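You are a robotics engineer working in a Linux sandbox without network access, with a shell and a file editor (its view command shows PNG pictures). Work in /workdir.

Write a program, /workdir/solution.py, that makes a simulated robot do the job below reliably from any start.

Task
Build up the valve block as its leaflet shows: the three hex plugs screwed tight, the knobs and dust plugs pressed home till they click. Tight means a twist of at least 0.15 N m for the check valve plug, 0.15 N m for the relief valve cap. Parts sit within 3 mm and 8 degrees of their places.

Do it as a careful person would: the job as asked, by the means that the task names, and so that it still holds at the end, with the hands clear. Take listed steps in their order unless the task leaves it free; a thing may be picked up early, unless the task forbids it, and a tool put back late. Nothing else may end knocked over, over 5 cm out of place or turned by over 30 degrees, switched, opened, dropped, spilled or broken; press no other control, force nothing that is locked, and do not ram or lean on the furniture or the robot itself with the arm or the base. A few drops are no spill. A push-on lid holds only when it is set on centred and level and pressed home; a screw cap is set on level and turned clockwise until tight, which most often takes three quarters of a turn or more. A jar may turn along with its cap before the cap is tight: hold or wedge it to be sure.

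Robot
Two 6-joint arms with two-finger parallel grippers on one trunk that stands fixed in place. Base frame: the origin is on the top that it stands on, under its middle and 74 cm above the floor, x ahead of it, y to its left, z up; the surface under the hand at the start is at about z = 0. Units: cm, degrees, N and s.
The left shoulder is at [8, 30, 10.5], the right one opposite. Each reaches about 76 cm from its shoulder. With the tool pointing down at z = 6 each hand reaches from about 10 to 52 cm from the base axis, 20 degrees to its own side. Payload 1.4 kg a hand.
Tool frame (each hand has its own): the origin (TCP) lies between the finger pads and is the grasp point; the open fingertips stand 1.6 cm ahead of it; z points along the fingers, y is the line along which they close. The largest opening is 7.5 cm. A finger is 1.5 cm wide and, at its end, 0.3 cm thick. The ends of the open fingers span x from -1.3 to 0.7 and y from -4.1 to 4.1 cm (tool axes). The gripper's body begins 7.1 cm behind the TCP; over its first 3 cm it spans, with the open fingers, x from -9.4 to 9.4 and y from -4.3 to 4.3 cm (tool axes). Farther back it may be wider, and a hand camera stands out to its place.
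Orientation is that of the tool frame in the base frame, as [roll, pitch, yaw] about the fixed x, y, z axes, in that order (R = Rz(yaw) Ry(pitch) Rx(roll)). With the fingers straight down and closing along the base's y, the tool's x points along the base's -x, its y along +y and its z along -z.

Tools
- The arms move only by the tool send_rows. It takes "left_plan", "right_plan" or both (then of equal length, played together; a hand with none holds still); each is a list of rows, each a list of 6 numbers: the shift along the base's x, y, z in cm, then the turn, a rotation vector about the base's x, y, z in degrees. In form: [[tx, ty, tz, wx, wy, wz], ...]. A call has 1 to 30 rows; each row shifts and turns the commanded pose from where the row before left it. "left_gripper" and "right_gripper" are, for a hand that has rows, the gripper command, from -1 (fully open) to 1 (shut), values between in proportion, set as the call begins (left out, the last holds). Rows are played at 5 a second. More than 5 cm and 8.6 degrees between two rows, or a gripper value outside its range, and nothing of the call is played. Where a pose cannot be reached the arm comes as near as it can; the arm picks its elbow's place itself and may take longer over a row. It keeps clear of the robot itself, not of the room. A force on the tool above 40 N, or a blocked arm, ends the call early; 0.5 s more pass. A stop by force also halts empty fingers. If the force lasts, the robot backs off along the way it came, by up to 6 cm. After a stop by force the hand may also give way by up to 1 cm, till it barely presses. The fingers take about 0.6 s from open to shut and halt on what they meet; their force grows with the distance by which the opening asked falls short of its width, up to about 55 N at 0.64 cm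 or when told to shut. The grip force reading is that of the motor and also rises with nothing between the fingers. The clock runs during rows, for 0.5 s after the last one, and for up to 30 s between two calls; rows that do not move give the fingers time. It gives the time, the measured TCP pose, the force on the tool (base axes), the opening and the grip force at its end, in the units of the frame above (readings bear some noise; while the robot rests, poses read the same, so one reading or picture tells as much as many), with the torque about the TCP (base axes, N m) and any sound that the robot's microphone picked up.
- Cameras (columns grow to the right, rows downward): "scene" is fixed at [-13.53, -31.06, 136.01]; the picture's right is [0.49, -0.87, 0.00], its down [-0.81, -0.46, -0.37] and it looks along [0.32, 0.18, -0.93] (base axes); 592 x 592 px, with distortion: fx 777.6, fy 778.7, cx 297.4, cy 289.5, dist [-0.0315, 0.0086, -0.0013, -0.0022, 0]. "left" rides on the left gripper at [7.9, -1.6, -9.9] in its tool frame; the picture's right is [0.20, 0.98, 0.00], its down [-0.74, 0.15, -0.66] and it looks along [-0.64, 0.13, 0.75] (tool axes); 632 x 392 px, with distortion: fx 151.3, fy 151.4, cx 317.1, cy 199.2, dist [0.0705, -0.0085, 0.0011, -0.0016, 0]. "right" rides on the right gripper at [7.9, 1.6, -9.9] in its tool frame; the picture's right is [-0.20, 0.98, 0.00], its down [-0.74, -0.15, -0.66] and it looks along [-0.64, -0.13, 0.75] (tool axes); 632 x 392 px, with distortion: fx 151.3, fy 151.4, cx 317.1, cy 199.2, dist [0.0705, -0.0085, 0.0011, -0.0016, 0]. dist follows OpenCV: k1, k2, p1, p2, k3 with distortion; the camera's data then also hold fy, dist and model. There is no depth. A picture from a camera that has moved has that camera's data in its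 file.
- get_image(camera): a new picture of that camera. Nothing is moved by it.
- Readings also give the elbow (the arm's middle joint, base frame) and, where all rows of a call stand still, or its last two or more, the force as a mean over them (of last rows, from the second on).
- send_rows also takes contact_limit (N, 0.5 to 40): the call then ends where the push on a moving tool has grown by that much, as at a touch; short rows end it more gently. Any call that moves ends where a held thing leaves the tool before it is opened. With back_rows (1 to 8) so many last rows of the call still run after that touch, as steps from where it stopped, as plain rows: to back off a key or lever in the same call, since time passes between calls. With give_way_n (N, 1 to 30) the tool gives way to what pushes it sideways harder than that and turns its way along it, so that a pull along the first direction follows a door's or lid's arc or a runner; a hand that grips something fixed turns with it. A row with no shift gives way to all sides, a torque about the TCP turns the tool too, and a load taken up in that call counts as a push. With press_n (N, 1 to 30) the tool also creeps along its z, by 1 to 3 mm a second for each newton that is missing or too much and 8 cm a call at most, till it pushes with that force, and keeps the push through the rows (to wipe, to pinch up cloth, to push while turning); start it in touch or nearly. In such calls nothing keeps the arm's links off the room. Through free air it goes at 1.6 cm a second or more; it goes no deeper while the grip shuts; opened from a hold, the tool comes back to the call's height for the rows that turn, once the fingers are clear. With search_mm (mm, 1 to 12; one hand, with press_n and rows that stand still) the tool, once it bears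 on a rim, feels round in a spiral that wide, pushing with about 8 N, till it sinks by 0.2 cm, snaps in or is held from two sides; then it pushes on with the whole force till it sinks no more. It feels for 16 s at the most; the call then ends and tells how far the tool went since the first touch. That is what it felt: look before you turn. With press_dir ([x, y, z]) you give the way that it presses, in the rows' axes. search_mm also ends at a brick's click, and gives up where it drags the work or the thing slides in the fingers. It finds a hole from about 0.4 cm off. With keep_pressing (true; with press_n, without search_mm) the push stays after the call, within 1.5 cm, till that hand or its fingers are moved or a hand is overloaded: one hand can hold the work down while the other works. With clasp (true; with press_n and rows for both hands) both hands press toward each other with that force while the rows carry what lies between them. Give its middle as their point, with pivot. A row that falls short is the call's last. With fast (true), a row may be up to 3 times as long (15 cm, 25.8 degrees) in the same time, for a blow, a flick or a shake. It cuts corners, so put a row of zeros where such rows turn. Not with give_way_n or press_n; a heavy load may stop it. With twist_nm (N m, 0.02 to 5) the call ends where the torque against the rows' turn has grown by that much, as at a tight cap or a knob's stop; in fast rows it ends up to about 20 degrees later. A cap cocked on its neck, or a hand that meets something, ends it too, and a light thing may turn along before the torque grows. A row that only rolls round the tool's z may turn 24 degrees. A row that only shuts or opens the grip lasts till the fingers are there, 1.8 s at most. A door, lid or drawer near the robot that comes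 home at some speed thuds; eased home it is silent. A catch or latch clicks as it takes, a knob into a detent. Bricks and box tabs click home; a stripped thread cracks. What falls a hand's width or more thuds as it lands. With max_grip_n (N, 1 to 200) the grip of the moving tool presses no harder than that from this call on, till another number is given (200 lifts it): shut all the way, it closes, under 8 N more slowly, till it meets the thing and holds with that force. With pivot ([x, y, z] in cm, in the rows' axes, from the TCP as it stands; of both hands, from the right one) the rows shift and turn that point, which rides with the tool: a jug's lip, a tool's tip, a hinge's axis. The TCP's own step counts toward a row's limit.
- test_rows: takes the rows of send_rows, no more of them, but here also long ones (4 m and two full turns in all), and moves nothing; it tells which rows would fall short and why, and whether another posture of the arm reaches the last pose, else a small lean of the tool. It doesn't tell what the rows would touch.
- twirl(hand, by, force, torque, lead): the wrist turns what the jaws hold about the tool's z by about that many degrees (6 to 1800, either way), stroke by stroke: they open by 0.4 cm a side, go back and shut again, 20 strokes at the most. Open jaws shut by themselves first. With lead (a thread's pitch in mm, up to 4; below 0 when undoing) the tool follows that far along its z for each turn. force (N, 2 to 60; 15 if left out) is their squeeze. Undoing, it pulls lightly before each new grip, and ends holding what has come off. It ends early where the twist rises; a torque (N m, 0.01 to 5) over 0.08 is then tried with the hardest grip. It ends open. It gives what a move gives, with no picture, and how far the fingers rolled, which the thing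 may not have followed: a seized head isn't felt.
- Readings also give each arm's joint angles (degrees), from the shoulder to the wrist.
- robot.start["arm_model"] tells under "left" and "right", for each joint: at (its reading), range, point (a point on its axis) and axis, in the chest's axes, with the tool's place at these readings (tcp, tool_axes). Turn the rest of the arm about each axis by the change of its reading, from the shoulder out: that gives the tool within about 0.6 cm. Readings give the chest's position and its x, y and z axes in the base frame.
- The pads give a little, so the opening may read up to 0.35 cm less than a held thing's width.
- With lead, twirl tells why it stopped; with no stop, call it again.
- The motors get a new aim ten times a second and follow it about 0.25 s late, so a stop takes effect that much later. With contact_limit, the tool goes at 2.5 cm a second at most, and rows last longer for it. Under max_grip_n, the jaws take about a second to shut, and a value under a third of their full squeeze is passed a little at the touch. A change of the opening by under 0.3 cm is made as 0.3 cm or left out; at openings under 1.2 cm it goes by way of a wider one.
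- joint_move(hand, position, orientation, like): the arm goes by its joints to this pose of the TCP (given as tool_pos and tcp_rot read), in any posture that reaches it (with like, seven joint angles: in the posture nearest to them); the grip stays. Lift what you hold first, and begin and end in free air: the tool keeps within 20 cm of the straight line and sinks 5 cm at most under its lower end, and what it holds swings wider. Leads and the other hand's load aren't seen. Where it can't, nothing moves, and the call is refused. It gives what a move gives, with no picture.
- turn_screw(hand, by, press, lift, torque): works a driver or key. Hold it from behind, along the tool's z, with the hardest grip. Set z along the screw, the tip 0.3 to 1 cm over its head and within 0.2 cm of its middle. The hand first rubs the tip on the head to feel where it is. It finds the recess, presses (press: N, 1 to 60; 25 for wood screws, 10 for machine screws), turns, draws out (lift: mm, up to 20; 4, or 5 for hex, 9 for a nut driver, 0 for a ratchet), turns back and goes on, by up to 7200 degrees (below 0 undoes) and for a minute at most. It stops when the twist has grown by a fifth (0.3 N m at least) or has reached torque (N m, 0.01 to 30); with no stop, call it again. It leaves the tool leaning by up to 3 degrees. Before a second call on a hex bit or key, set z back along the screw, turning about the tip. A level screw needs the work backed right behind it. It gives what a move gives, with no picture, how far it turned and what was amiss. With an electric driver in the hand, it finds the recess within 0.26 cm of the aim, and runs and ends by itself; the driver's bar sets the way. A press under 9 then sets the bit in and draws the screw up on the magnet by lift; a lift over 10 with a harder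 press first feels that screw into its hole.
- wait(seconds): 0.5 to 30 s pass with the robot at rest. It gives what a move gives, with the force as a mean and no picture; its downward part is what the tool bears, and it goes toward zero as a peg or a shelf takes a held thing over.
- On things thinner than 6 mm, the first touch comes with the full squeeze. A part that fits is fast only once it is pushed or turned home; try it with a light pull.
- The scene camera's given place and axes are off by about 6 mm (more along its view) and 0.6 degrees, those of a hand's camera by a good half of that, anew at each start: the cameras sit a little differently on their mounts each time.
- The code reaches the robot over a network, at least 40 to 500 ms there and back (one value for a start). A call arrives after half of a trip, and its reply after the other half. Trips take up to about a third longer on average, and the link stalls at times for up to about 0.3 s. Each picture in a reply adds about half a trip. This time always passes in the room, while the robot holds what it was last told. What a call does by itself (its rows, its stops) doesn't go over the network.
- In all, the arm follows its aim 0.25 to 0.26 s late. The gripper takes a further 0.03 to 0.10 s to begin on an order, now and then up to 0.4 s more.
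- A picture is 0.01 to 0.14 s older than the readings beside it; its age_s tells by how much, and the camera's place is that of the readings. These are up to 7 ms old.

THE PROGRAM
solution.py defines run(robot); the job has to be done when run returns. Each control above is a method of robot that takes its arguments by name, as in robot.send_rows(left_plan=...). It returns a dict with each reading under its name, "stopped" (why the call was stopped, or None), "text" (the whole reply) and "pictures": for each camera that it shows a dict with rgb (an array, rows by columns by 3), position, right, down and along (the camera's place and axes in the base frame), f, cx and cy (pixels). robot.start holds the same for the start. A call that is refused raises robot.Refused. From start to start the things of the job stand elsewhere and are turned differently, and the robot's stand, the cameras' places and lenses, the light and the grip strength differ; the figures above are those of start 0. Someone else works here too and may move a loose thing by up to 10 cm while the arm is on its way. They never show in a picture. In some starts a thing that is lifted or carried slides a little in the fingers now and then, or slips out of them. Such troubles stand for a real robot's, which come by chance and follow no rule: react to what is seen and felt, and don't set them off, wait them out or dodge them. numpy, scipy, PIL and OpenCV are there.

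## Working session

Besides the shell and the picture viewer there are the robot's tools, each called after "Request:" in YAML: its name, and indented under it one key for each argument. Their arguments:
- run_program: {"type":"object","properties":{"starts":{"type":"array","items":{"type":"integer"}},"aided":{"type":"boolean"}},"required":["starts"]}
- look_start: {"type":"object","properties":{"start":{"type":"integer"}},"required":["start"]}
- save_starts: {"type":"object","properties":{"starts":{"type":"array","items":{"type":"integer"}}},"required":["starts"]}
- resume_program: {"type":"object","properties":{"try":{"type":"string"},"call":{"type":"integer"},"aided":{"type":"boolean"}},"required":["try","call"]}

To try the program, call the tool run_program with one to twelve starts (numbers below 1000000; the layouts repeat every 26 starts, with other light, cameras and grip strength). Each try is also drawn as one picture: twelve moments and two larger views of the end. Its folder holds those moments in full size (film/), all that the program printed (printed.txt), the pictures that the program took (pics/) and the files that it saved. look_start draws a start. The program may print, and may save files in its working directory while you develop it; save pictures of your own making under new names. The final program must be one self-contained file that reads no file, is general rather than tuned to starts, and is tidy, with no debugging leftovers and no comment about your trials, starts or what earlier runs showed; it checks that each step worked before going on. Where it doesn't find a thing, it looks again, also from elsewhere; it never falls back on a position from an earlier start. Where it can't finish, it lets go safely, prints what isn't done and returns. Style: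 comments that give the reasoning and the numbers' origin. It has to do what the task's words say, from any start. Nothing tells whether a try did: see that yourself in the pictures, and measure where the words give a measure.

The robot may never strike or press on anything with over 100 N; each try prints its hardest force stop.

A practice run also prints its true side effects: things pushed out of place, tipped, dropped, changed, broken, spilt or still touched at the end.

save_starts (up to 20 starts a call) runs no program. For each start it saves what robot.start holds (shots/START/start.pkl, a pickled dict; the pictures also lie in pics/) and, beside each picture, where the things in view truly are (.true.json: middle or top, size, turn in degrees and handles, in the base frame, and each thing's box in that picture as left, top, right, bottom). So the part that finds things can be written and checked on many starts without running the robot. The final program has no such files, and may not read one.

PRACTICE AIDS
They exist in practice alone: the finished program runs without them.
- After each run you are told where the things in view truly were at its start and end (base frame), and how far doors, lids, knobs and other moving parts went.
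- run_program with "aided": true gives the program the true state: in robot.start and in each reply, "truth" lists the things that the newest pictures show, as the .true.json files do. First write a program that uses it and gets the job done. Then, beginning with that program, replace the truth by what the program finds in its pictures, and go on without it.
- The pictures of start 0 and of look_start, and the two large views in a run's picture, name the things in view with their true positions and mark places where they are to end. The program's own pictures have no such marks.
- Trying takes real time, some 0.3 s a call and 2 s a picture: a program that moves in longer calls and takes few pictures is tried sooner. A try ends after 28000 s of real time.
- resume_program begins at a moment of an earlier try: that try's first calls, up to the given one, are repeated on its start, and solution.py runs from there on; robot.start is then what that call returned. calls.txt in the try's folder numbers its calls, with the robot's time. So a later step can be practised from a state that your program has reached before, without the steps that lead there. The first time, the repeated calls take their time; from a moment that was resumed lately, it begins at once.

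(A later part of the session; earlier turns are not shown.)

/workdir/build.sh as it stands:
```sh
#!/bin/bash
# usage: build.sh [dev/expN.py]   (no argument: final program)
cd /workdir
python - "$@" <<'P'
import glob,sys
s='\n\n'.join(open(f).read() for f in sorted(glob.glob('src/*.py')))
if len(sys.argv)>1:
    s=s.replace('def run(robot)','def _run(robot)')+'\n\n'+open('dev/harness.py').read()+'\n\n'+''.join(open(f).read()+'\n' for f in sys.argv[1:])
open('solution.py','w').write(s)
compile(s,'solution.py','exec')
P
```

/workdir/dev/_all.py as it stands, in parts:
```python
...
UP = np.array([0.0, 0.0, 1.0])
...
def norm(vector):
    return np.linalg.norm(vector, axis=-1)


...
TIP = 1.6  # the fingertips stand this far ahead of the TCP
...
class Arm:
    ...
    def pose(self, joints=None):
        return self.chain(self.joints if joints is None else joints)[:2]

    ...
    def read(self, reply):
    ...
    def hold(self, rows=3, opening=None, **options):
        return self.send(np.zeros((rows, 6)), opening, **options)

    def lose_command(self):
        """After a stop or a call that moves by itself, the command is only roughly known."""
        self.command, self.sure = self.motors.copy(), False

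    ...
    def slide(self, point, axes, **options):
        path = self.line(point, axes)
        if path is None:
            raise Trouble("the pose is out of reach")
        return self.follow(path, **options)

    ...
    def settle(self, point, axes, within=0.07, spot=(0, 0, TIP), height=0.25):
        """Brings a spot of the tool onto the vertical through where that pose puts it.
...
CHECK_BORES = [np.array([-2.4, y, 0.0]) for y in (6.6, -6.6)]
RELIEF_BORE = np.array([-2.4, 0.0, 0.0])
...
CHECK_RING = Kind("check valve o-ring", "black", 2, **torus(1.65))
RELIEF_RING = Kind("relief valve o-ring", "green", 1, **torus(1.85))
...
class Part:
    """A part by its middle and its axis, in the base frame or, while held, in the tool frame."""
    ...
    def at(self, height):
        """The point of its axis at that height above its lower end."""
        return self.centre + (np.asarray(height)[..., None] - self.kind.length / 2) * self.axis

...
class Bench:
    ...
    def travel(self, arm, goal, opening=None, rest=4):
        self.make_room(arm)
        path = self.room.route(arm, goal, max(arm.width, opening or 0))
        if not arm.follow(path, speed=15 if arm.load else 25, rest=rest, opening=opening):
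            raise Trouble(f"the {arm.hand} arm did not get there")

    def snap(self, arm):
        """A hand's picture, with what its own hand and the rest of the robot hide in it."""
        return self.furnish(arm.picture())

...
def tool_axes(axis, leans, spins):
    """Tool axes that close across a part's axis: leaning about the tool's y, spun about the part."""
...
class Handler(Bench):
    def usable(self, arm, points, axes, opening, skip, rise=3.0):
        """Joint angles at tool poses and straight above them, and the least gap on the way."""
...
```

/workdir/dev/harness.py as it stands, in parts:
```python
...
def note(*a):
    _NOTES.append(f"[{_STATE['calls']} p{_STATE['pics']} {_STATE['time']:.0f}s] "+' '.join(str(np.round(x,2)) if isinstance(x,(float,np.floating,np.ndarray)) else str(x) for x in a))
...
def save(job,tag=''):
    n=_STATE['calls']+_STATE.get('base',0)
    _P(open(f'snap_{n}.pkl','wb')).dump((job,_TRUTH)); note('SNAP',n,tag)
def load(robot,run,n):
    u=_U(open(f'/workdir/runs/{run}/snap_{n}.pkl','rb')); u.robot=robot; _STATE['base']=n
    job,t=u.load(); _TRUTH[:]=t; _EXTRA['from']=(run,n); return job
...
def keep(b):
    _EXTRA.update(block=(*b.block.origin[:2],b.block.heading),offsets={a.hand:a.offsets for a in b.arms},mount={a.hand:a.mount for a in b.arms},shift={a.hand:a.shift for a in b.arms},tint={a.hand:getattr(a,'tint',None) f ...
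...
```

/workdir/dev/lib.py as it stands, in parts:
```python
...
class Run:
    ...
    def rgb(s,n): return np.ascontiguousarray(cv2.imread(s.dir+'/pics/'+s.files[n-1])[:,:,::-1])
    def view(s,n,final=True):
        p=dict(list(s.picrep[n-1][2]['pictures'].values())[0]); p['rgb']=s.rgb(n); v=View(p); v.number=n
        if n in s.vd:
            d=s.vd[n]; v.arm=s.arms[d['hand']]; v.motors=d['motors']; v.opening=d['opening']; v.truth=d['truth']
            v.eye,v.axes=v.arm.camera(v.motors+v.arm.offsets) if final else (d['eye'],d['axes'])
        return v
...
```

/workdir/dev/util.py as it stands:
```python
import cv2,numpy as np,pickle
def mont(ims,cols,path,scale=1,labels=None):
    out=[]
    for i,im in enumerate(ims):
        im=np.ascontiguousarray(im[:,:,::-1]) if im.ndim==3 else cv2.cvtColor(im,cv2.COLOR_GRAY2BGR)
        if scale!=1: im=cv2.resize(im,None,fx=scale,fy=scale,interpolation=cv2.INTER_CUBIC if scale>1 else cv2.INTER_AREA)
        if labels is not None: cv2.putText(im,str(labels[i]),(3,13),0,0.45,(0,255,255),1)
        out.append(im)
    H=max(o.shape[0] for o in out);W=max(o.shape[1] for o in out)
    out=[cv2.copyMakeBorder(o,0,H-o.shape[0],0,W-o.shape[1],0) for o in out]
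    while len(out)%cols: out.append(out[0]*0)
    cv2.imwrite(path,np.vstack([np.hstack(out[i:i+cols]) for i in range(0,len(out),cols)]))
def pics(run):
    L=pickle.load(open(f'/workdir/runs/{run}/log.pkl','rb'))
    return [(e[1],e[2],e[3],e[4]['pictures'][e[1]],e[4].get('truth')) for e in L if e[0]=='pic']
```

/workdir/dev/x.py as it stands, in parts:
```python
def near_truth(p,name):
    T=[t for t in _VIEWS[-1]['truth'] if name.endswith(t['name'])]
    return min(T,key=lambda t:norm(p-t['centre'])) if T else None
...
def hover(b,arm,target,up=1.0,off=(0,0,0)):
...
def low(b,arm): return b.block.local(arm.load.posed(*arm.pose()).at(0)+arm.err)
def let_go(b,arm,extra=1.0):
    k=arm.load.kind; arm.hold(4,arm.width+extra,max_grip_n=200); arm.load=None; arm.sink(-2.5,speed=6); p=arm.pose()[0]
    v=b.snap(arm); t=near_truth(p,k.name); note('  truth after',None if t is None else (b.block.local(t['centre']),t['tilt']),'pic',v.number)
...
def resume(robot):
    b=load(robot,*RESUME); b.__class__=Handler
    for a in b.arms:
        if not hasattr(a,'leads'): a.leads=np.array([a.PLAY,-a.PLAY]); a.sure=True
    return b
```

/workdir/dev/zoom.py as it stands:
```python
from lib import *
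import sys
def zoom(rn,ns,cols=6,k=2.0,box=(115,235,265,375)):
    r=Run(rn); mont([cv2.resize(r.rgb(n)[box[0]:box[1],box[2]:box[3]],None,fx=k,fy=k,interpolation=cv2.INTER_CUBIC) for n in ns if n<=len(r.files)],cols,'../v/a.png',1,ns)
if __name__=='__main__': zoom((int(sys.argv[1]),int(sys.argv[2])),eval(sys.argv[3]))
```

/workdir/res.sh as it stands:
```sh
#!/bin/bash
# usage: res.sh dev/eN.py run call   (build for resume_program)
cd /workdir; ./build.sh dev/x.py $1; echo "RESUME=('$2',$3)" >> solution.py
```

View /workdir/start0/pics/000_scene.png

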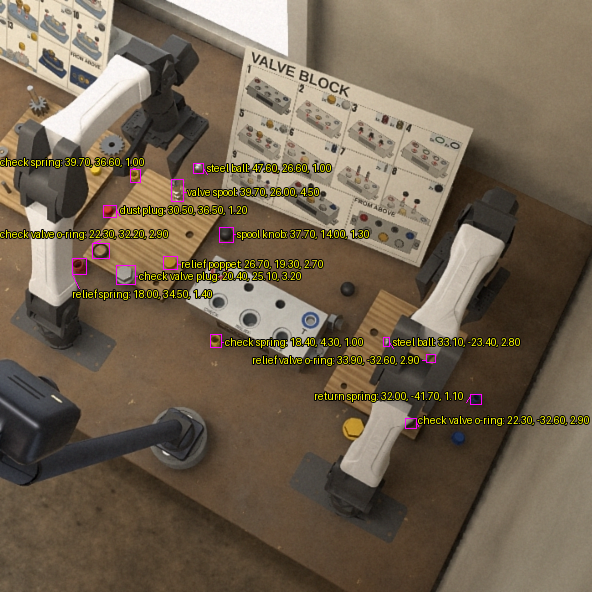

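```bash
cd /workdir && cat dev/e5.py dev/e6.py dev/e7.py dev/e8.py; cat runs/017_start3/notes.txt; ls v; python - <<'P'
import json
t=json.load(open('shots/3/pics/000_scene.true.json'))
print(json.dumps(t)[:3500])
P
```

```text
def _main(robot):
    b=load(robot,*RESUME); b.__class__=Handler; true_room(b); arm=b.arms[0]; rnd=np.random.default_rng(0)
    q,ok=arm.solve([22,30,10],aimed(0)); b.travel(arm,q,3.4); D=[]
    n=6000; az=rnd.uniform(-75,75,n); r=rnd.uniform(6,13,n)
    P=np.c_[6+r*np.cos(np.radians(az)),30+r*np.sin(np.radians(az)),rnd.uniform(1.8,5,n)]
    A=tool_axes(UP,rnd.uniform(-40,40,n),rnd.uniform(0,360,n)); Q,ok=arm.solve(P,A)
    b.room.parts=[]; b.room.trays=[]; b.room.kit=[]
    g=b.room.clearance(arm,Q,3.4); ok&=g>-0.8
    print(ok.sum())
    p0,A0=arm.pose(arm.command)
    for i in np.flatnonzero(ok)[:260]:
        p,a=arm.pose(Q[i]-arm.offsets); w=arm.pose(arm.command+(Q[i]-arm.offsets-arm.command)*np.linspace(0,1,5)[:,None])
        rows=np.c_[np.diff(w[0],axis=0),turn_of(w[1][1:]@transposed(w[1][:-1]))]
        t=robot.test_rows(left_plan=rows.round(3).tolist()); D.append((Q[i]-arm.offsets,g[i],t['text']))
    _EXTRA['D']=D; keep(b)
def _main(robot):
    b=resume(robot)
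    try:
        for kind,bore,grip,bite,to in [(CHECK_RING,CHECK_BORES[0],200,.4,3.08),(CHECK_RING,CHECK_BORES[1],4,.4,2.8),(RELIEF_RING,RELIEF_BORE,4,.15,3.1)]:
            try:
                tg=at(b,kind,bore,bite-.1); part=min((p for p in b.room.parts if p.kind is kind),key=lambda p:norm(p.centre-tg.centre))
                arm=take(b,part,tg,grip,bite,to); p,A=hover(b,arm,tg,0.6)
                arm.sink(0.7,free=False); note('  down',low(b,arm)-bore,arm.reply[arm.hand+'_wrist_force'],arm.width); b.snap(arm)
                let_go(b,arm); save(b,kind.name)
            except Trouble as e: note('TROUBLE',kind.name,e)
    finally: keep(b)
def twirl(b,arm,**k):
    r=robot_.twirl(hand=arm.hand,**k); arm.read(r); arm.lose_command(); note('  twirl',k,said(r),arm.width,b.block.local(arm.pose()[0]),arm.raw[5])
def _main(robot):
    global robot_; robot_=robot
    b=resume(robot)
    try:
        for kind,bore,grip,bite,to in [(CHECK_RING,CHECK_BORES[1],200,.6,3.14),(RELIEF_RING,RELIEF_BORE,200,.6,3.54)]:
            try:
                tg=at(b,kind,bore,bite-.1); part=min((p for p in b.room.parts if p.kind is kind),key=lambda p:norm(p.centre-tg.centre))
                arm=take(b,part,tg,grip,bite,to); p,A=hover(b,arm,tg,0.6)
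                arm.sink(0.7,free=False); note('  down',low(b,arm)-bore,arm.reply[arm.hand+'_wrist_force'],arm.width); b.snap(arm)
                let_go(b,arm); save(b,kind.name)
            except Trouble as e: note('TROUBLE',kind.name,e)
        for kind,bore in [(CHECK_PLUG,CHECK_BORES[0]),(CHECK_PLUG,CHECK_BORES[1])]:
            try:
                tg=at(b,kind,bore,-0.9); part=min((p for p in b.room.parts if p.kind is kind),key=lambda p:norm(p.centre-tg.centre))
                arm=take(b,part,tg); p,A=hover(b,arm,tg,1.2)
                arm.sink(1.6,free=False); note('  down',low(b,arm)-bore,arm.reply[arm.hand+'_wrist_force'],arm.width); b.snap(arm)
                note('  truth',near_truth(tg.centre,kind.name)); save(b,'set')
                twirl(b,arm,by=1080,lead=1.5,torque=0.25); b.snap(arm); note('  truth',near_truth(tg.centre,kind.name))
                let_go(b,arm); save(b,kind.name)
            except Trouble as e: note('TROUBLE',kind.name,e)
    finally: keep(b)
def goto(b,arm,p,op):
    A=tool_axes(UP,0,np.arange(0,360,10)); q,g=b.usable(arm,np.tile(p,(36,1)),A,op,[x for x in b.room.parts if norm(x.centre-p)<3])
    i=np.where(g>0.05,np.abs(q[:,0,5]),999).argmin(); b.travel(arm,q[i,1],op); arm.slide(p+.8*UP,A[i],speed=6,rest=3); arm.slide(p,A[i],speed=4,rest=3); arm.settle(p,A[i],0.06,height=.08); return A[i]
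def tr(b,arm,name):
    b.snap(arm); p,A=arm.pose(); t=near_truth(p,name); return (np.array(t['centre'])-p)@A,t['tilt']
def _main(robot):
    b=resume(robot); L,R=b.arms
    try:
        for z,what in [(2.0,'post'),(2.85,'spigot')]:
            goto(b,L,np.array([20.8,30.7,z+1.75]),4.6); L.hold(7,0.0,max_grip_n=5); note(what,L.width); L.hold(4,4.6,max_grip_n=200); L.sink(-2)
        for c,z,ops,name in [([19.2,-31.5],2.65,(3.35,3.02,2.7),'check valve o-ring'),([30.9,-32.2],2.35,(3.7,3.38),'relief valve o-ring')]:
            goto(b,R,np.array(c+[z+1.75]),5.0); note(name,'tip',R.pose()[0][2]-1.75)
            for o in ops: r=R.hold(4,o); note('  ',o,R.width,r['right_grasp_force'],tr(b,R,name))
            for k in range(5):
                R.sink(-0.25,speed=1.5); note('   up',R.pose()[0][2]-1.75,R.width,R.reply['right_grasp_force'],R.reply['stopped'],tr(b,R,name))
            R.sink(1.0); R.hold(4,5.0); R.sink(-3)
        bore=b.block.point(CHECK_BORES[0]); p=bore+(0.65+1.75)*UP
        for stroke in range(6):
            A=tool_axes(UP,0,np.arange(0,360,10)); q,ok=L.solve(p,A); i=np.where(ok,np.abs(q[:,5]+75),999).argmin()
            if stroke==0: b.travel(L,L.solve(p+3*UP,A[i],q[i])[0],4.6); L.slide(p,A[i],speed=5,rest=3); L.settle(p,A[i],0.06,height=.1)
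            else: L.slide(p,A[i],speed=15,rest=3); L.settle(p,A[i],0.1,height=.15)
            L.hold(6,0.0,max_grip_n=20); out=[]; A0=A[i]
            for k in range(1,7):
                ok=L.slide(p,turn(-25*k*UP)@A0,speed=8,rest=2,free=False,twist_nm=0.3)
                out.append((L.reply['left_torque'][2],round(float(L.miss(p,turn(-25*k*UP)@A0,[0,0,0])[1]),1),L.width))
                if not ok: out.append(L.reply['stopped']); break
            b.snap(L); t=near_truth(bore,'check valve plug'); note('stroke',L.raw[5],out,t['yaw'],t['foot_top_z'],said(L.reply)); L.hold(4,4.6,max_grip_n=200)
            if not ok and stroke>3: break
    finally: keep(b)
[5 p1 409s] take check valve o-ring left [ 0.  0. -1.] [-0.03 -0.01 -0.02] True [-0.03 -0.01 -0.02]
[7 p2 411s]   width 3.1 0.8 [ 0.04 -0.    1.22]
[9 p3 413s]   in hand truth [0.17 0.03 1.57] 1 3.08 pic 3 None 0.5
[14 p4 421s]   hover 163 err [-0.07 -0.1  -0.01] True 2 [0.01 0.05 0.  ] truth-belief (array([-0.19,  0.23, -0.21]), 1) pic 4
[15 p4 423s]   down [-0.13  0.1   0.22] [0.2, -0.4, 4.7] 3.08
[19 p6 426s]   truth after (array([-2.55,  6.77, -0.2 ]), 6) pic 6
[19 p6 426s] SNAP 249 check valve o-ring
[26 p7 439s] take check valve o-ring right [ 0.  0. -1.] [-0.1   0.03 -0.05] True [ 0.07 -0.02 -0.1 ]
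[28 p8 442s]   width 2.99 7.4 [-0.06  0.03  1.3 ]
[30 p9 444s]   in hand truth [-0.7   0.58  4.42] 32 2.88 pic 9 stopped in row 4 (right hand): the held thing left the tool; the commanded pose is now the measured one 0.1
[38 p10 457s]   hover 185 err [0.09 0.09 0.03] True 5 [ 0.04  0.04 -0.19] truth-belief (array([-0.31, 13.37, -1.84]), 6) pic 10
[39 p10 459s]   down [-0.01  0.    0.37] [0.5, 0.0, 1.5] 2.88
[43 p12 462s]   truth after (array([-2.55,  6.77, -0.2 ]), 6) pic 12
[43 p12 462s] SNAP 273 check valve o-ring
[47 p13 470s] take relief valve o-ring right [ 0.  0. -1.] [-0.03 -0.08  0.07] True [-0.03 -0.08  0.07]
[49 p14 473s]   width 3.45 3.2 [ 0.01 -0.09  1.38]
[51 p15 475s]   in hand truth [-0.68  0.13  4.42] 16 2.99 pic 15 stopped in row 5 (right hand): the held thing left the tool; the commanded pose is now the measured one 0.0
[57 p16 486s]   hover 233 err [ 0.05  0.05 -0.  ] True 3 [-0.02 -0.02  0.1 ] truth-belief (array([  7.59, -31.76,  -4.96]), 17) pic 16
[58 p16 487s]   down [-0.05 -0.11  0.01] [2.3, 1.3, 5.4] 2.99
[62 p18 491s]   truth after (array([  5.4 , -31.94,  -3.6 ]), 17) pic 18
[62 p18 491s] SNAP 292 relief valve o-ring
a.png
b.png
leaf.png
m0.png
m1.png
m2.png
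{"time_s": 0.0, "things": [{"name": "steel ball", "centre": [33.1, 29.5, 2.8], "size": [1.9, 1.9, 1.9], "yaw": 54.0, "tilt": 0, "foot_top_z": [1.8, 3.7], "box": [134, 392, 147, 405]}, {"name": "check spring", "centre": [13.4, 30.5, 1.0], "size": [1.8, 1.7, 2.0], "yaw": -95.0, "tilt": 0, "foot_top_z": [0.0, 2.0], "box": [230, 470, 241, 486]}, {"name": "check valve o-ring", "centre": [20.8, 30.7, 2.9], "size": [3.3, 3.3, 0.6], "yaw": -84.0, "tilt": 0, "foot_top_z": [2.6, 3.2], "box": [185, 436, 207, 455]}, {"name": "return spring", "centre": [41.0, 12.7, 1.1], "size": [1.4, 1.4, 2.2], "yaw": 79.0, "tilt": 0, "foot_top_z": [0.0, 2.2]}, {"name": "valve spool", "centre": [38.7, 26.5, 4.5], "size": [1.6, 1.6, 7.7], "yaw": -84.0, "tilt": 0, "foot_top_z": [0.6, 8.3], "box": [117, 344, 133, 376]}, {"name": "steel ball", "centre": [48.9, -26.3, 1.0], "size": [1.9, 1.9, 1.9], "yaw": -39.0, "tilt": 0, "foot_top_z": [0.0, 1.9], "box": [274, 172, 283, 181]}, {"name": "check spring", "centre": [40.7, -38.2, 1.0], "size": [1.8, 1.7, 2.0], "yaw": -169.0, "tilt": 0, "foot_top_z": [0.0, 2.0], "box": [341, 155, 350, 168]}, {"name": "check valve o-ring", "centre": [19.1, -31.6, 2.9], "size": [3.3, 3.3, 0.6], "yaw": -93.0, "tilt": 0, "foot_top_z": [2.6, 3.2], "box": [414, 208, 430, 221]}, {"name": "return spring", "centre": [33.6, 6.7, 1.1], "size": [1.4, 1.4, 2.2], "yaw": -5.0, "tilt": 0, "foot_top_z": [0.0, 2.2]}, {"name": "valve spool", "centre": [36.8, -26.4, 4.5], "size": [1.6, 1.6, 7.7], "yaw": -93.0, "tilt": 0, "foot_top_z": [0.6, 8.3], "box": [324, 169, 333, 200]}, {"name": "relief poppet", "centre": [25.7, 22.5, 2.7], "size": [2.3, 2.3, 1.8], "yaw": 32.0, "tilt": 0, "foot_top_z": [1.8, 3.6], "box": [198, 383, 212, 399]}, {"name": "relief spring", "centre": [47.1, 27.1, 1.4], "size":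 [2.2, 2.1, 2.7], "yaw": -50.0, "tilt": 0, "foot_top_z": [0.0, 2.7], "box": [80, 341, 97, 361]}, {"name": "relief valve o-ring", "centre": [30.7, -32.3, 2.9], "size": [3.7, 3.7, 0.6], "yaw": -93.0, "tilt": 0, "foot_top_z": [2.6, 3.2], "box": [363, 182, 380, 195]}, {"name": "check valve plug", "centre": [34.5, -12.4, 1.4], "size": [3.6, 3.5, 2.7], "yaw": 74.0, "tilt": 0, "foot_top_z": [0.0, 2.7], "box": [286, 233, 302, 251]}, {"name": "spool knob", "centre": [32.1, 24.3, 3.1], "size": [2.8, 2.8, 2.5], "yaw": 170.0, "tilt": 0, "foot_top_z": [1.8, 4.3], "box": [158, 368, 177, 388]}, {"name": "check valve plug", "centre": [24.3, -40.5, 1.4], "size": [3.6, 3.5, 2.7], "yaw": -85.0, "tilt": 0, "foot_top_z": [0.0, 2.7], "box": [411, 175, 430, 193]}]}
```

```bash
cd /workdir/dev && cat ../runs/019_start3/notes.txt | cut -c1-400; cat > a.py <<'P'
from lib import *
ims=[];lab=[]
for rn,ns in [((17,3),[1,2,3,7,8,9,13,14,15])]:
    r=Run(rn)
    for n in ns:
        ims.append(cv2.resize(r.rgb(n)[100:250,240:400],None,fx=2.6,fy=2.6,interpolation=cv2.INTER_CUBIC)); lab.append(n)
mont(ims,3,'../v/a.png',1,lab)
P
python a.py
```

```text
[5 p0 694s] post 2.82
[12 p0 708s] spigot 0.09
[18 p0 720s] check valve o-ring tip 2.69
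[20 p1 722s]    3.35 3.34 0.7 (array([ 0.01, -0.02,  1.51]), 0)
[22 p2 723s]    3.02 3.06 0.7 (array([-0.02,  0.05,  1.5 ]), 0)
[24 p3 725s]    2.7 2.97 21.9 (array([-0.02,  0.09,  1.48]), 0)
[26 p4 726s]    up 2.94 2.55 0.1 stopped in row 4 (right hand): the held thing left the tool; the commanded pose is now the measured one (array([0.68, 0.74, 0.28]), 104)
[28 p5 728s]    up 3.18 2.55 0.1 None (array([0.76, 0.77, 0.51]), 103)
[30 p6 729s]    up 3.31 2.55 0.0 None (array([0.64, 0.83, 0.54]), 102)
[32 p7 731s]    up 3.45 2.55 0.1 None (array([0.48, 0.8 , 0.69]), 100)
[34 p8 732s]    up 3.62 2.55 0.0 None (array([0.34, 0.86, 0.86]), 99)
[40 p8 746s] relief valve o-ring tip 2.34
[42 p9 747s]    3.7 3.74 0.1 (array([-0.03,  0.09,  1.16]), 0)
[44 p10 749s]    3.38 3.41 4.0 (array([-0.04,  0.09,  1.13]), 0)
[46 p11 750s]    up 2.64 3.37 1.0 stopped in row 4 (right hand): the held thing left the tool; the commanded pose is now the measured one (array([-0.05,  0.1 ,  1.39]), 0)
[48 p12 752s]    up 2.86 3.39 2.6 None (array([-0.1 ,  0.11,  1.62]), 0)
[50 p13 753s]    up 3.07 3.34 0.2 stopped in row 2 (right hand): the held thing left the tool; the commanded pose is now the measured one (array([-0.13,  0.04,  1.92]), 2)
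[52 p14 754s]    up 3.34 3.34 0.0 None (array([-0.24,  0.05,  2.2 ]), 2)
[54 p15 756s]    up 3.48 3.34 0.1 None (array([-0.38,  0.06,  2.33]), 2)
[69 p15 788s] Traceback (most recent call last):
  File "solution.py", line 1664, in run
    try: _main(r)
         ~~~~~^^^
  File "solution.py", line 1785, in _main
    ok=L.slide(p,turn(-25*k*UP)@A0,speed=8,rest=2,free=False,twist_nm=0.3)
  File "solution.py", line 411, in slide
    raise Trouble("the pose is out of reach")
<run_path>.Trouble: the pose is out of reach
```

View /workdir/v/a.png

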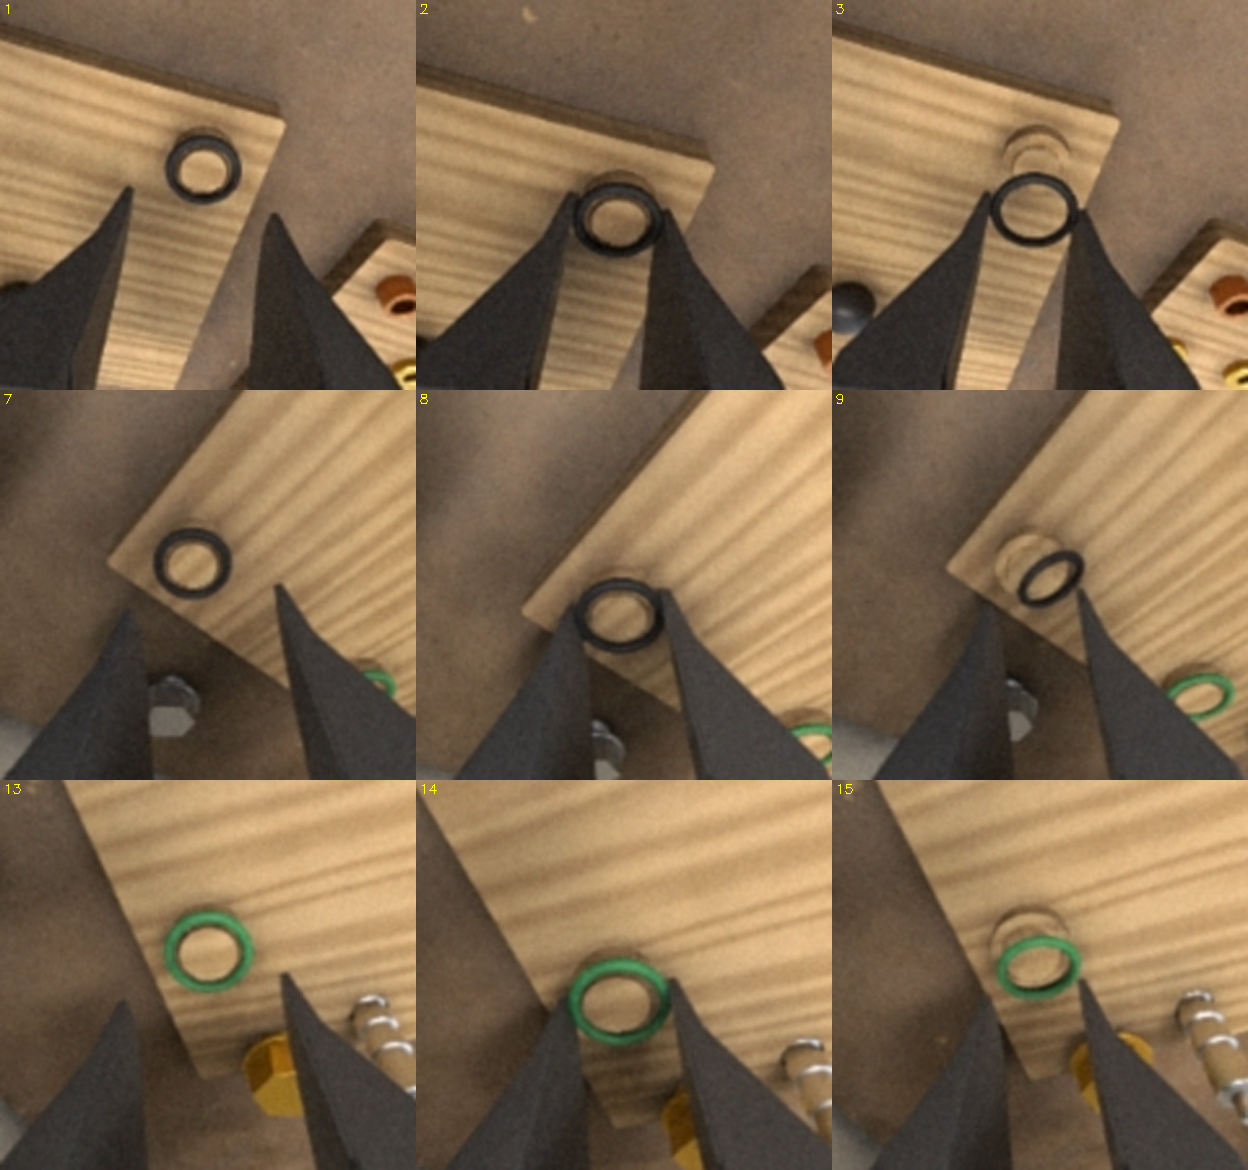

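```bash
cd /workdir/dev && cat > a.py <<'P'
from lib import *
for rn,ns in [((17,3),[1,2,3,4,7,8,9,13,14,15]),((19,3),range(1,15))]:
    r=Run(rn)
    for n in ns:
        v=r.view(n); p,A=v.arm.pose(v.motors+v.arm.offsets)
        T=[t for t in v.truth if 'o-ring' in t['name'] and norm(p-t['centre'])<6]
        print(rn,n,v.opening,p,[(t['centre'],t['size'],t['yaw'],t['tilt'],t['foot_top_z']) for t in T])
P
python a.py; cat ../runs/018_start3/notes.txt | cut -c1-330
```

```text
(17, 3) 1 4.88 [20.85 30.67  7.34] [([20.8, 30.7, 2.9], [3.3, 3.3, 0.6], -84.0, 0, [2.6, 3.2])]
(17, 3) 2 3.1 [20.85 30.69  4.01] [([20.8, 30.7, 2.9], [3.3, 3.3, 0.6], -84.0, 0, [2.6, 3.2])]
(17, 3) 3 3.08 [20.96 30.7   7.27] [([20.8, 30.7, 5.7], [3.3, 3.3, 0.6], -84.0, 1, [5.4, 6.0])]
(17, 3) 4 3.08 [23.68  6.14  9.45] [([23.4, 6.3, 8.0], [3.3, 3.3, 0.6], -145.0, 1, [7.7, 8.3])]
(17, 3) 7 4.91 [ 19.47 -31.67   7.16] [([19.1, -31.6, 2.9], [3.3, 3.3, 0.6], -93.0, 0, [2.6, 3.2])]
(17, 3) 8 2.99 [ 19.   -31.58   4.21] [([19.2, -31.6, 2.9], [3.3, 3.3, 0.6], -93.0, 0, [2.6, 3.2])]
(17, 3) 9 2.88 [ 19.17 -31.59   7.12] [([20.1, -31.6, 2.7], [3.3, 3.3, 0.6], -95.0, 32, [1.4, 4.0])]
(17, 3) 13 5.28 [ 30.81 -32.54   7.26] [([30.7, -32.3, 2.9], [3.7, 3.7, 0.6], -93.0, 0, [2.6, 3.2])]
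(17, 3) 14 3.45 [ 30.7  -32.26   4.15] [([30.7, -32.1, 2.9], [3.7, 3.7, 0.6], -92.0, 0, [2.6, 3.2])]
(17, 3) 15 2.99 [ 30.8  -32.21   7.32] [([31.5, -32.2, 2.9], [3.7, 3.7, 0.6], -92.0, 16, [2.1, 3.7])]
(19, 3) 1 3.34 [ 19.22 -31.49   4.41] [([19.2, -31.5, 2.9], [3.3, 3.3, 0.6], -92.0, 0, [2.6, 3.2])]
(19, 3) 2 3.06 [ 19.16 -31.53   4.4 ] [([19.2, -31.5, 2.9], [3.3, 3.3, 0.6], -92.0, 0, [2.6, 3.2])]
(19, 3) 3 2.97 [ 19.13 -31.56   4.38] [([19.2, -31.5, 2.9], [3.3, 3.3, 0.6], -91.0, 0, [2.6, 3.2])]
(19, 3) 4 2.55 [ 19.05 -31.6    4.69] [([19.0, -30.6, 4.4], [3.3, 3.3, 0.6], -20.0, 104, [2.2, 6.7])]
(19, 3) 5 2.55 [ 19.08 -31.67   4.93] [([19.0, -30.6, 4.4], [3.3, 3.3, 0.6], -22.0, 103, [2.2, 6.7])]
(19, 3) 6 2.55 [ 18.96 -31.64   5.06] [([19.0, -30.6, 4.5], [3.3, 3.3, 0.6], -24.0, 102, [2.2, 6.7])]
(19, 3) 7 2.55 [ 18.85 -31.61   5.21] [([19.0, -30.7, 4.5], [3.3, 3.3, 0.6], -26.0, 100, [2.2, 6.7])]
(19, 3) 8 2.55 [ 18.71 -31.57   5.37] [([19.0, -30.7, 4.5], [3.3, 3.3, 0.6], -27.0, 99, [2.2, 6.7])]
(19, 3) 9 3.74 [ 30.86 -32.19   4.06] [([30.9, -32.1, 2.9], [3.7, 3.7, 0.6], -88.0, 0, [2.6, 3.2])]
(19, 3) 10 3.41 [ 30.85 -32.18   4.03] [([30.9, -32.1, 2.9], [3.7, 3.7, 0.6], -88.0, 0, [2.6, 3.2])]
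(19, 3) 11 3.37 [ 30.76 -32.19   4.39] [([30.8, -32.1, 3.0], [3.7, 3.7, 0.6], -88.0, 0, [2.7, 3.2])]
(19, 3) 12 3.39 [ 30.61 -32.19   4.62] [([30.7, -32.1, 3.0], [3.7, 3.7, 0.6], -88.0, 0, [2.7, 3.2])]
(19, 3) 13 3.34 [ 30.49 -32.21   4.82] [([30.6, -32.2, 2.9], [3.7, 3.7, 0.6], -88.0, 2, [2.6, 3.3])]
(19, 3) 14 3.34 [ 30.38 -32.2    5.1 ] [([30.6, -32.2, 2.9], [3.7, 3.7, 0.6], -88.0, 2, [2.6, 3.3])]
[8 p1 440s] take check valve o-ring right [ 0.  0. -1.] [-0.13  0.02 -0.01] True [ 0.02 -0.01 -0.05]
[10 p2 443s]   width 3.1 0.5 [-0.02  0.    1.05]
[12 p3 445s]   in hand truth [0.05 0.14 4.09] 0 3.1 pic 3 None 0.2
[17 p4 454s]   hover 183 err [0.08 0.07 0.01] True 2 [ 0.  -0.   0.1] truth-belief (array([-0.17, 13.4 , -2.15]), 6) pic 4
[18 p4 456s]   down [0.03 0.04 0.41] [-0.9, -0.5, 1.5] 3.1
[22 p6 460s]   truth after (array([-2.55,  6.77, -0.2 ]), 6) pic 6
[22 p6 460s] SNAP 271 check valve o-ring
[26 p7 467s] take relief valve o-ring right [ 0.  0. -1.] [ 0.01 -0.04  0.03] True [ 0.01 -0.04  0.03]
[28 p8 469s]   width 3.5 0.1 [-0.02 -0.04  0.97]
[30 p9 471s]   in hand truth [-0.04  0.1   4.04] 0 3.5 pic 9 None 0.1
[34 p10 479s]   hover 243 err [ 0.05  0.06 -0.  ] True 1 [-0.02 -0.02 -0.12] truth-belief (array([  7.22, -31.93,  -5.56]), 0) pic 10
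[35 p10 480s]   down [ 0.01 -0.    0.53] [0.4, 0.5, 1.0] 3.5
[39 p12 484s]   truth after (array([  4.8 , -31.94,  -3.6 ]), 0) pic 12
[39 p12 484s] SNAP 288 relief valve o-ring
[43 p13 491s] take check valve plug right [ 0.  0. -1.] [-0.07 -0.03 -0.05] True [-0.07 -0.03 -0.05]
[44 p13 494s]   width 2.93 26.7 [0.08 0.01 1.95]
[46 p14 496s]   in hand truth [-0.03  0.02  1.94] 0 2.93 pic 14 None 26.3
[50 p15 503s]   hover 153 err [-0.02  0.07 -0.21] True 1 [-0.    0.04  0.14] truth-belief (array([-0.02,  0.05, -0.08]), 1) pic 15
[51 p15 505s]   down [ 0.04  0.09 -0.82] [2.5, 5.0, 3.0] 2.93
[52 p16 505s]   truth {'name': 'check valve plug', 'centre': [23.6, 6.4, 7.0], 'size': [3.6, 3.5, 2.7], 'yaw': 135.0, 'tilt': 0, 'foot_top_z': [5.7, 8.4]}
[52 p16 505s] SNAP 301 set
[53 p16 580s]   twirl {'by': 1080, 'lead': 1.5, 'torque': 0.25} (None, ['fingers rolled: 342.0', 'strokes: 5']) 7.46 [-2.26  6.87  2.23] 100.37
[54 p17 580s]   truth {'name': 'check valve plug', 'centre': [23.6, 6.4, 6.9], 'size': [3.6, 3.5, 2.7], 'yaw': 165.0, 'tilt': 0, 'foot_top_z': [5.5, 8.2]}
[57 p18 584s]   truth after (array([-2.45,  6.67,  0.4 ]), 0) pic 18
[57 p18 584s] SNAP 306 check valve plug
[61 p19 593s] take check valve plug right [ 0.  0. -1.] [-0.02 -0.06  0.05] True [-0.02 -0.06  0.05]
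[62 p19 596s]   width 2.95 27.6 [ 0.01 -0.07  1.85]
[64 p20 598s]   in hand truth [0.06 0.06 2.02] 1 2.95 pic 20 None 27.5
[72 p21 611s]   hover 182 err [ 0.11  0.07 -0.08] True 5 [ 0.02 -0.03  0.11] truth-belief (array([-0.24, -0.04, -0.02]), 0) pic 21
[73 p21 613s]   down [-0.08 -0.05 -0.62] [0.5, 1.8, 9.4] 2.93
[74 p22 613s]   truth {'name': 'check valve plug', 'centre': [23.4, -7.0, 7.3], 'size': [3.6, 3.5, 2.7], 'yaw': -26.0, 'tilt': 1, 'foot_top_z': [5.9, 8.7]}
[74 p22 613s] SNAP 323 set
[75 p22 678s]   twirl {'by': 1080, 'lead': 1.5, 'torque': 0.25} (None, ['fingers rolled: 696.0', 'strokes: 7']) 4.53 [-2.29 -6.66  2.8 ] -2.36
[76 p23 678s]   truth {'name': 'check valve plug', 'centre': [23.6, -6.8, 6.7], 'size': [3.6, 3.5, 2.7], 'yaw': -3.0, 'tilt': 0, 'foot_top_z': [5.4, 8.1]}
[79 p24 682s]   truth after (array([-2.46, -6.53,  0.2 ]), 0) pic 24
[79 p24 682s] SNAP 328 check valve plug
```

```bash
cd /workdir && sed -n 225,245p runs/017_start3/calls.txt | cut -c1-150; cat > dev/e9.py <<'P'
def tr(b,arm,name):
    b.snap(arm); p,A=arm.pose(); t=near_truth(p,name); return (np.array(t['centre'])-p)@A,t['tilt'],t['yaw']
def _main(robot):
    b=resume(robot); L,R=b.arms
    for a in b.arms: a.read(robot.start); a.lose_command()
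    try:
        for n in (1,2,4,8,15):
            r=L.hold(6,0.0,max_grip_n=n); note('squeeze',n,L.width,r['left_grasp_force'],r['stopped'],tr(b,L,'check valve o-ring'))
            if L.width<2: break
        L.hold(3,5.0,max_grip_n=200)
        for kind,c,bore,n in [(CHECK_RING,[19.1,-31.6],CHECK_BORES[1],5),(RELIEF_RING,[30.7,-32.3],RELIEF_BORE,12)]:
            part=min(b.room.parts,key=lambda p:norm(p.centre[:2]-c)); rc=kind.radius-0.3
            A=tool_axes(UP,0,np.arange(0,360,10)); P=np.r_[c,2.9+1.75]+rc*A[:,:,1]
            q,g=b.usable(R,P,A,1.6,[part]); i=np.where(g>0.05,np.abs(q[:,0,5]),999).argmin(); p,A=P[i],A[i]
            b.travel(R,q[i,1],1.6); R.slide(p+1.0*UP,A,speed=6,rest=3); R.slide(p+.4*UP,A,speed=4,rest=3); R.settle(p+.4*UP,A,0.06,height=.15)
            note(kind.name,'over',R.pose()[0]-p,tr(b,R,kind.name))
            for dz in (0.1,-0.1,-0.3,-0.5):
                R.slide(p+dz*UP,A,speed=2,rest=3,free=False); note('  down',dz,R.pose()[0]-p,R.reply['right_wrist_force'])
                if R.pose()[0][2]-p[2]-dz>0.25: break
            note('  ',tr(b,R,kind.name))
            r=R.hold(8,0.0,max_grip_n=n); note('  shut',R.width,r['right_grasp_force'],R.pose()[0]-p,tr(b,R,kind.name))
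            for dz in (0.3,1.0,3.0):
                R.slide(p+dz*UP,A,speed=3,rest=3); note('  up',dz,R.width,R.reply['right_grasp_force'],R.reply['stopped'],R.pose()[0]-p,tr(b,R,kind.name))
            if R.width<0.2: continue
            b.room.parts.remove(part); R.load=Part(kind,tr(b,R,kind.name)[0],[0,0,-1])
            tg=at(b,kind,bore,0.0); p,A=hover(b,R,tg,0.6)
            R.slide(p-0.2*UP,A,speed=3,rest=3,free=False); note('  down',low(b,R)-bore,R.reply['right_wrist_force'],R.width,tr(b,R,kind.name))
            let_go(b,R,0.9); save(b,kind.name)
    finally: keep(b)
P
./res.sh dev/e9.py 016_start3 230
```

```text
225 392.9 s send_rows
226 394.3 s send_rows
227 396.3 s send_rows
228 397.9 s send_rows
229 400.4 s send_rows
230 400.5 s get_image
231 401.1 s test_rows
232 404.9 s send_rows
233 405.0 s get_image
234 407.1 s send_rows
235 408.6 s send_rows
236 410.8 s send_rows
237 410.9 s get_image
238 412.6 s send_rows
239 412.7 s get_image
240 416.4 s send_rows
241 418.0 s send_rows
242 418.1 s get_image
243 419.7 s send_rows
244 421.1 s send_rows
245 422.7 s send_rows
```

Request:
resume_program:
  try: "017_start3"
  call: 239
  aided: true

```text
start 3: the program ran to its end; ended at 461 s after 42 calls; force stops 0; side effects: none; picture: runs/020_start3/film.png
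truly, at the start (base frame, cm): steel ball middle [33.1, 29.5, 2.8], turned 54.0 degrees; check spring middle [13.4, 30.5, 1.0], turned -95.0 degrees; check valve o-ring middle [20.8, 30.7, 2.9], turned -84.0 degrees; return spring middle [41.0, 12.7, 1.1], turned 79.0 degrees; valve spool middle [38.7, 26.5, 4.5], turned -84.0 degrees; steel ball middle [48.9, -26.3, 1.0], turned -39.0 degrees; check spring middle [40.7, -38.2, 1.0], turned -169.0 degrees; check valve o-ring middle [19.1, -31.6, 2.9], turned -93.0 degrees; return spring middle [33.6, 6.7, 1.1], turned -5.0 degrees; valve spool middle [36.8, -26.4, 4.5], turned -93.0 degrees; relief poppet middle [25.7, 22.5, 2.7], turned 32.0 degrees; relief spring middle [47.1, 27.1, 1.4], turned -50.0 degrees; relief valve o-ring middle [30.7, -32.3, 2.9], turned -93.0 degrees; check valve plug middle [34.5, -12.4, 1.4], turned 74.0 degrees; spool knob middle [32.1, 24.3, 3.1], turned 170.0 degrees; check valve plug middle [24.3, -40.5, 1.4], turned -85.0 degrees
truly, at the end (base frame, cm): check valve o-ring middle [20.9, 30.7, 2.9], turned -87.0 degrees; return spring middle [41.0, 12.7, 1.1], turned 79.0 degrees; valve spool middle [38.7, 26.5, 4.5], turned -84.0 degrees; check spring middle [23.6, -6.9, 4.1], turned -110.0 degrees; check valve o-ring middle [19.1, -31.7, 2.9], turned -93.0 degrees; valve spool middle [36.8, -26.4, 4.5], turned -93.0 degrees; relief valve o-ring middle [30.7, -32.3, 2.9], turned -93.0 degrees; check valve plug middle [34.5, -12.4, 1.4], turned 74.0 degrees; spool knob middle [32.1, 24.3, 3.1], turned 170.0 degrees; dust plug middle [14.5, 20.2, 1.2], turned 121.0 degrees; check valve plug middle [24.3, -40.5, 1.4], turned -85.0 degrees; dust plug middle [15.7, 7.4, 1.2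], turned -103.0 degrees; relief valve cap middle [37.7, -30.8, 3.4], turned -170.0 degrees; valve parts board middle [28.2, -25.9, 1.5], turned -93.0 degrees; plain bush middle [24.2, 43.3, 2.6], turned -90.0 degrees; plain bush middle [24.2, 49.5, 2.6], turned -90.0 degrees
calls 42 pics 14 cpu 0
```

```bash
cd /workdir && cut -c1-260 runs/020_start3/notes.txt; cd dev; python zoom.py 20 3 "range(1,19)"
```

```text
[2 p1 414s] squeeze 1 2.51 0.0 stopped in row 1 (left hand): the held thing left the tool; the commanded pose is now the measured one (array([0.07, 0.01, 4.4 ]), 0, -87.0)
[4 p2 416s] squeeze 2 0.0 33.4 None (array([0.07, 0.01, 4.39]), 1, -87.0)
[12 p3 428s] check valve o-ring over [ 0.01 -0.02  0.44] (array([-0.01, -1.34,  2.19]), 0, -93.0)
[13 p3 430s]   down 0.1 [-0.06 -0.01  0.13] [-0.2, 0.7, 3.4]
[14 p3 431s]   down -0.1 [-0.06 -0.    0.11] [0.1, -0.4, 5.8]
[15 p3 433s]   down -0.3 [-0.07 -0.01  0.11] [0.9, 0.0, 7.2]
[16 p4 433s]    (array([-0.05, -1.31,  1.86]), 0, -93.0)
[18 p5 436s]   shut 0.55 7.9 [-0.22 -0.2   0.12] (array([-0.13, -1.11,  1.88]), 0, -92.0)
[20 p6 437s]   up 0.3 0.0 31.0 stopped in row 4 (right hand): the held thing left the tool; the commanded pose is now the measured one [-0.25 -0.05  0.33] (array([-0.26, -1.29,  2.08]), 0, -93.0)
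[22 p7 439s]   up 1.0 0.0 30.7 None [0.01 0.1  1.01] (array([-0.08, -1.54,  2.76]), 0, -93.0)
[24 p8 441s]   up 3.0 0.0 30.9 None [0.15 0.02 3.1 ] (array([ 0.11, -1.54,  4.84]), 0, -93.0)
[30 p9 450s] relief valve o-ring over [0.06 0.01 0.46] (array([ 0.05, -1.56,  2.21]), 0, -93.0)
[31 p9 451s]   down 0.1 [-0.15 -0.01  0.05] [1.0, -0.1, 0.6]
[32 p9 452s]   down -0.1 [-0.15 -0.01  0.01] [0.5, -0.3, 3.2]
[33 p9 454s]   down -0.3 [-0.14 -0.01 -0.01] [0.3, 0.1, 6.2]
[34 p10 454s]    (array([-0.15, -1.54,  1.73]), 0, -93.0)
[36 p11 456s]   shut 0.0 18.9 [-0.03 -0.17  0.16] (array([-0.01, -1.35,  1.93]), 0, -93.0)
[38 p12 457s]   up 0.3 0.0 18.4 None [ 0.31 -0.16  1.  ] (array([ 0.31, -1.36,  2.76]), 0, -93.0)
[40 p13 459s]   up 1.0 0.0 18.4 None [ 0.2  -0.16  1.51] (array([ 0.25, -1.36,  3.27]), 0, -93.0)
[42 p14 461s]   up 3.0 0.0 18.9 None [ 0.22 -0.06  3.28] (array([ 0.28, -1.46,  5.03]), 0, -93.0)
```

View /workdir/v/a.png

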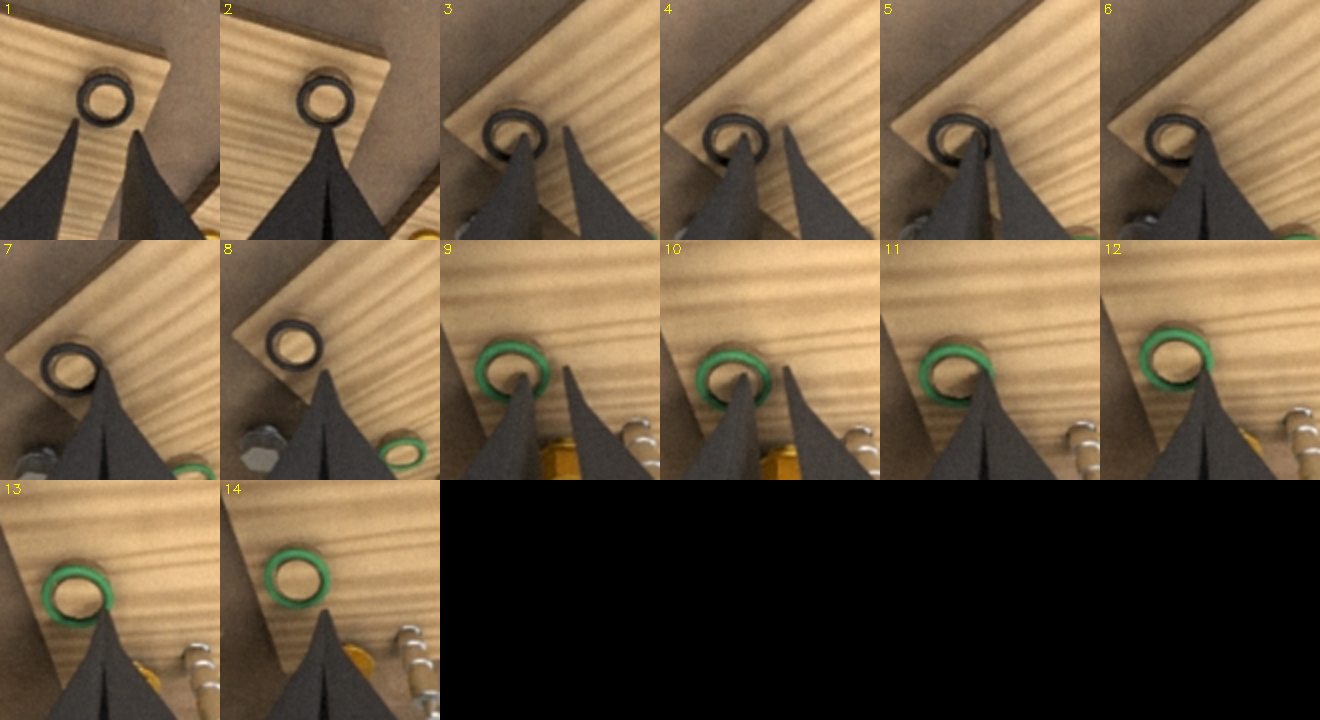

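```bash
cd /workdir && cat > dev/e9.py <<'P'
def tr(b,arm,name):
    b.snap(arm); p,A=arm.pose(); t=near_truth(p,name); return (np.array(t['centre'])-p)@A,t['tilt'],t['yaw']
def _main(robot):
    b=resume(robot); L,R=b.arms
    try:
        for arm,kind,c,bore,bite,n in [(L,CHECK_RING,[20.8,30.7],CHECK_BORES[0],.9,3),(R,CHECK_RING,[19.1,-31.6],CHECK_BORES[1],.9,20),(R,RELIEF_RING,[30.7,-32.3],RELIEF_BORE,.9,8)]:
            part=min(b.room.parts,key=lambda p:norm(p.centre[:2]-c)); h=arm.hand
            A=tool_axes(UP,0,np.arange(0,360,10)); P=np.r_[c,2.9-bite+1.75]+0*A[:,:,1]
            q,g=b.usable(arm,P+.3*UP,A,5,[part]); i=np.where(g>0.05,np.abs(q[:,0,5]),999).argmin(); p,A=P[i],A[i]
            b.travel(arm,q[i,1],2*kind.radius+1.2); arm.slide(p+1.0*UP,A,speed=6,rest=3); arm.slide(p,A,speed=4,rest=3); arm.settle(p,A,0.06,height=.1)
            note(kind.name,'over',arm.pose()[0]-p,tr(b,arm,kind.name))
            r=arm.hold(9,0.0,max_grip_n=n); note('  shut',arm.width,r[h+'_grasp_force'],arm.pose()[0]-p,tr(b,arm,kind.name))
            for dz in (0.2,0.5,1.0,3.0):
                arm.slide(p+dz*UP,A,speed=2,rest=3); note('  up',dz,arm.width,arm.reply[h+'_grasp_force'],arm.reply['stopped'],arm.pose()[0]-p,tr(b,arm,kind.name))
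            if arm.width<1: arm.hold(3,5,max_grip_n=200); continue
            b.room.parts.remove(part); arm.load=Part(kind,tr(b,arm,kind.name)[0],[0,0,-1])
            tg=at(b,kind,bore,TIP+.15-arm.load.centre[2]-.3); p,A=hover(b,arm,tg,0.6)
            arm.slide(p,A,speed=3,rest=3,free=False); note('  down',low(b,arm)-bore,arm.reply[h+'_wrist_force'],arm.width,tr(b,arm,kind.name))
            let_go(b,arm,0.9); save(b,kind.name)
    finally: keep(b)
P
./res.sh dev/e9.py 016_start3 230
```

```text
(no output)
```

Request:
resume_program:
  try: "016_start3"
  call: 230
  aided: true

```text
start 3: the program ran to its end; ended at 478 s after 58 calls; force stops 0; side effects: none; picture: runs/021_start3/film.png
truly, at the start (base frame, cm): steel ball middle [33.1, 29.5, 2.8], turned 54.0 degrees; check spring middle [13.4, 30.5, 1.0], turned -95.0 degrees; check valve o-ring middle [20.8, 30.7, 2.9], turned -84.0 degrees; return spring middle [41.0, 12.7, 1.1], turned 79.0 degrees; valve spool middle [38.7, 26.5, 4.5], turned -84.0 degrees; steel ball middle [48.9, -26.3, 1.0], turned -39.0 degrees; check spring middle [40.7, -38.2, 1.0], turned -169.0 degrees; check valve o-ring middle [19.1, -31.6, 2.9], turned -93.0 degrees; return spring middle [33.6, 6.7, 1.1], turned -5.0 degrees; valve spool middle [36.8, -26.4, 4.5], turned -93.0 degrees; relief poppet middle [25.7, 22.5, 2.7], turned 32.0 degrees; relief spring middle [47.1, 27.1, 1.4], turned -50.0 degrees; relief valve o-ring middle [30.7, -32.3, 2.9], turned -93.0 degrees; check valve plug middle [34.5, -12.4, 1.4], turned 74.0 degrees; spool knob middle [32.1, 24.3, 3.1], turned 170.0 degrees; check valve plug middle [24.3, -40.5, 1.4], turned -85.0 degrees
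truly, at the end (base frame, cm): check valve o-ring middle [20.8, 30.7, 2.9], turned -84.0 degrees; return spring middle [41.0, 12.7, 1.1], turned 79.0 degrees; valve spool middle [38.7, 26.5, 4.5], turned -84.0 degrees; check valve o-ring middle [23.6, -6.9, 6.4], turned -5.0 degrees; valve spool middle [36.9, -26.3, 4.5], turned -93.0 degrees; relief valve o-ring middle [30.8, -32.2, 2.9], turned -90.0 degrees; check valve plug middle [34.5, -12.4, 1.4], turned 74.0 degrees; spool knob middle [32.1, 24.3, 3.1], turned 170.0 degrees; dust plug middle [14.5, 20.2, 1.2], turned 121.0 degrees; check valve plug middle [24.3, -40.5, 1.4], turned -85.0 degrees; dust plug middle [15.7, 7.4, 1.2], turned -103.0 degrees; relief valve cap middle [37.8, -30.8, 3.4], turned -170.0 degrees; valve parts board middle [28.2, -25.8, 1.5], turned -93.0 degrees; plain bush middle [24.2, 43.3, 2.6], turned -90.0 degrees; plain bush middle [24.2, 49.5, 2.6], turned -90.0 degrees; blind bush middle [30.4, 43.3, 1.6], turned -90.0 degrees
calls 58 pics 22 cpu 1
```

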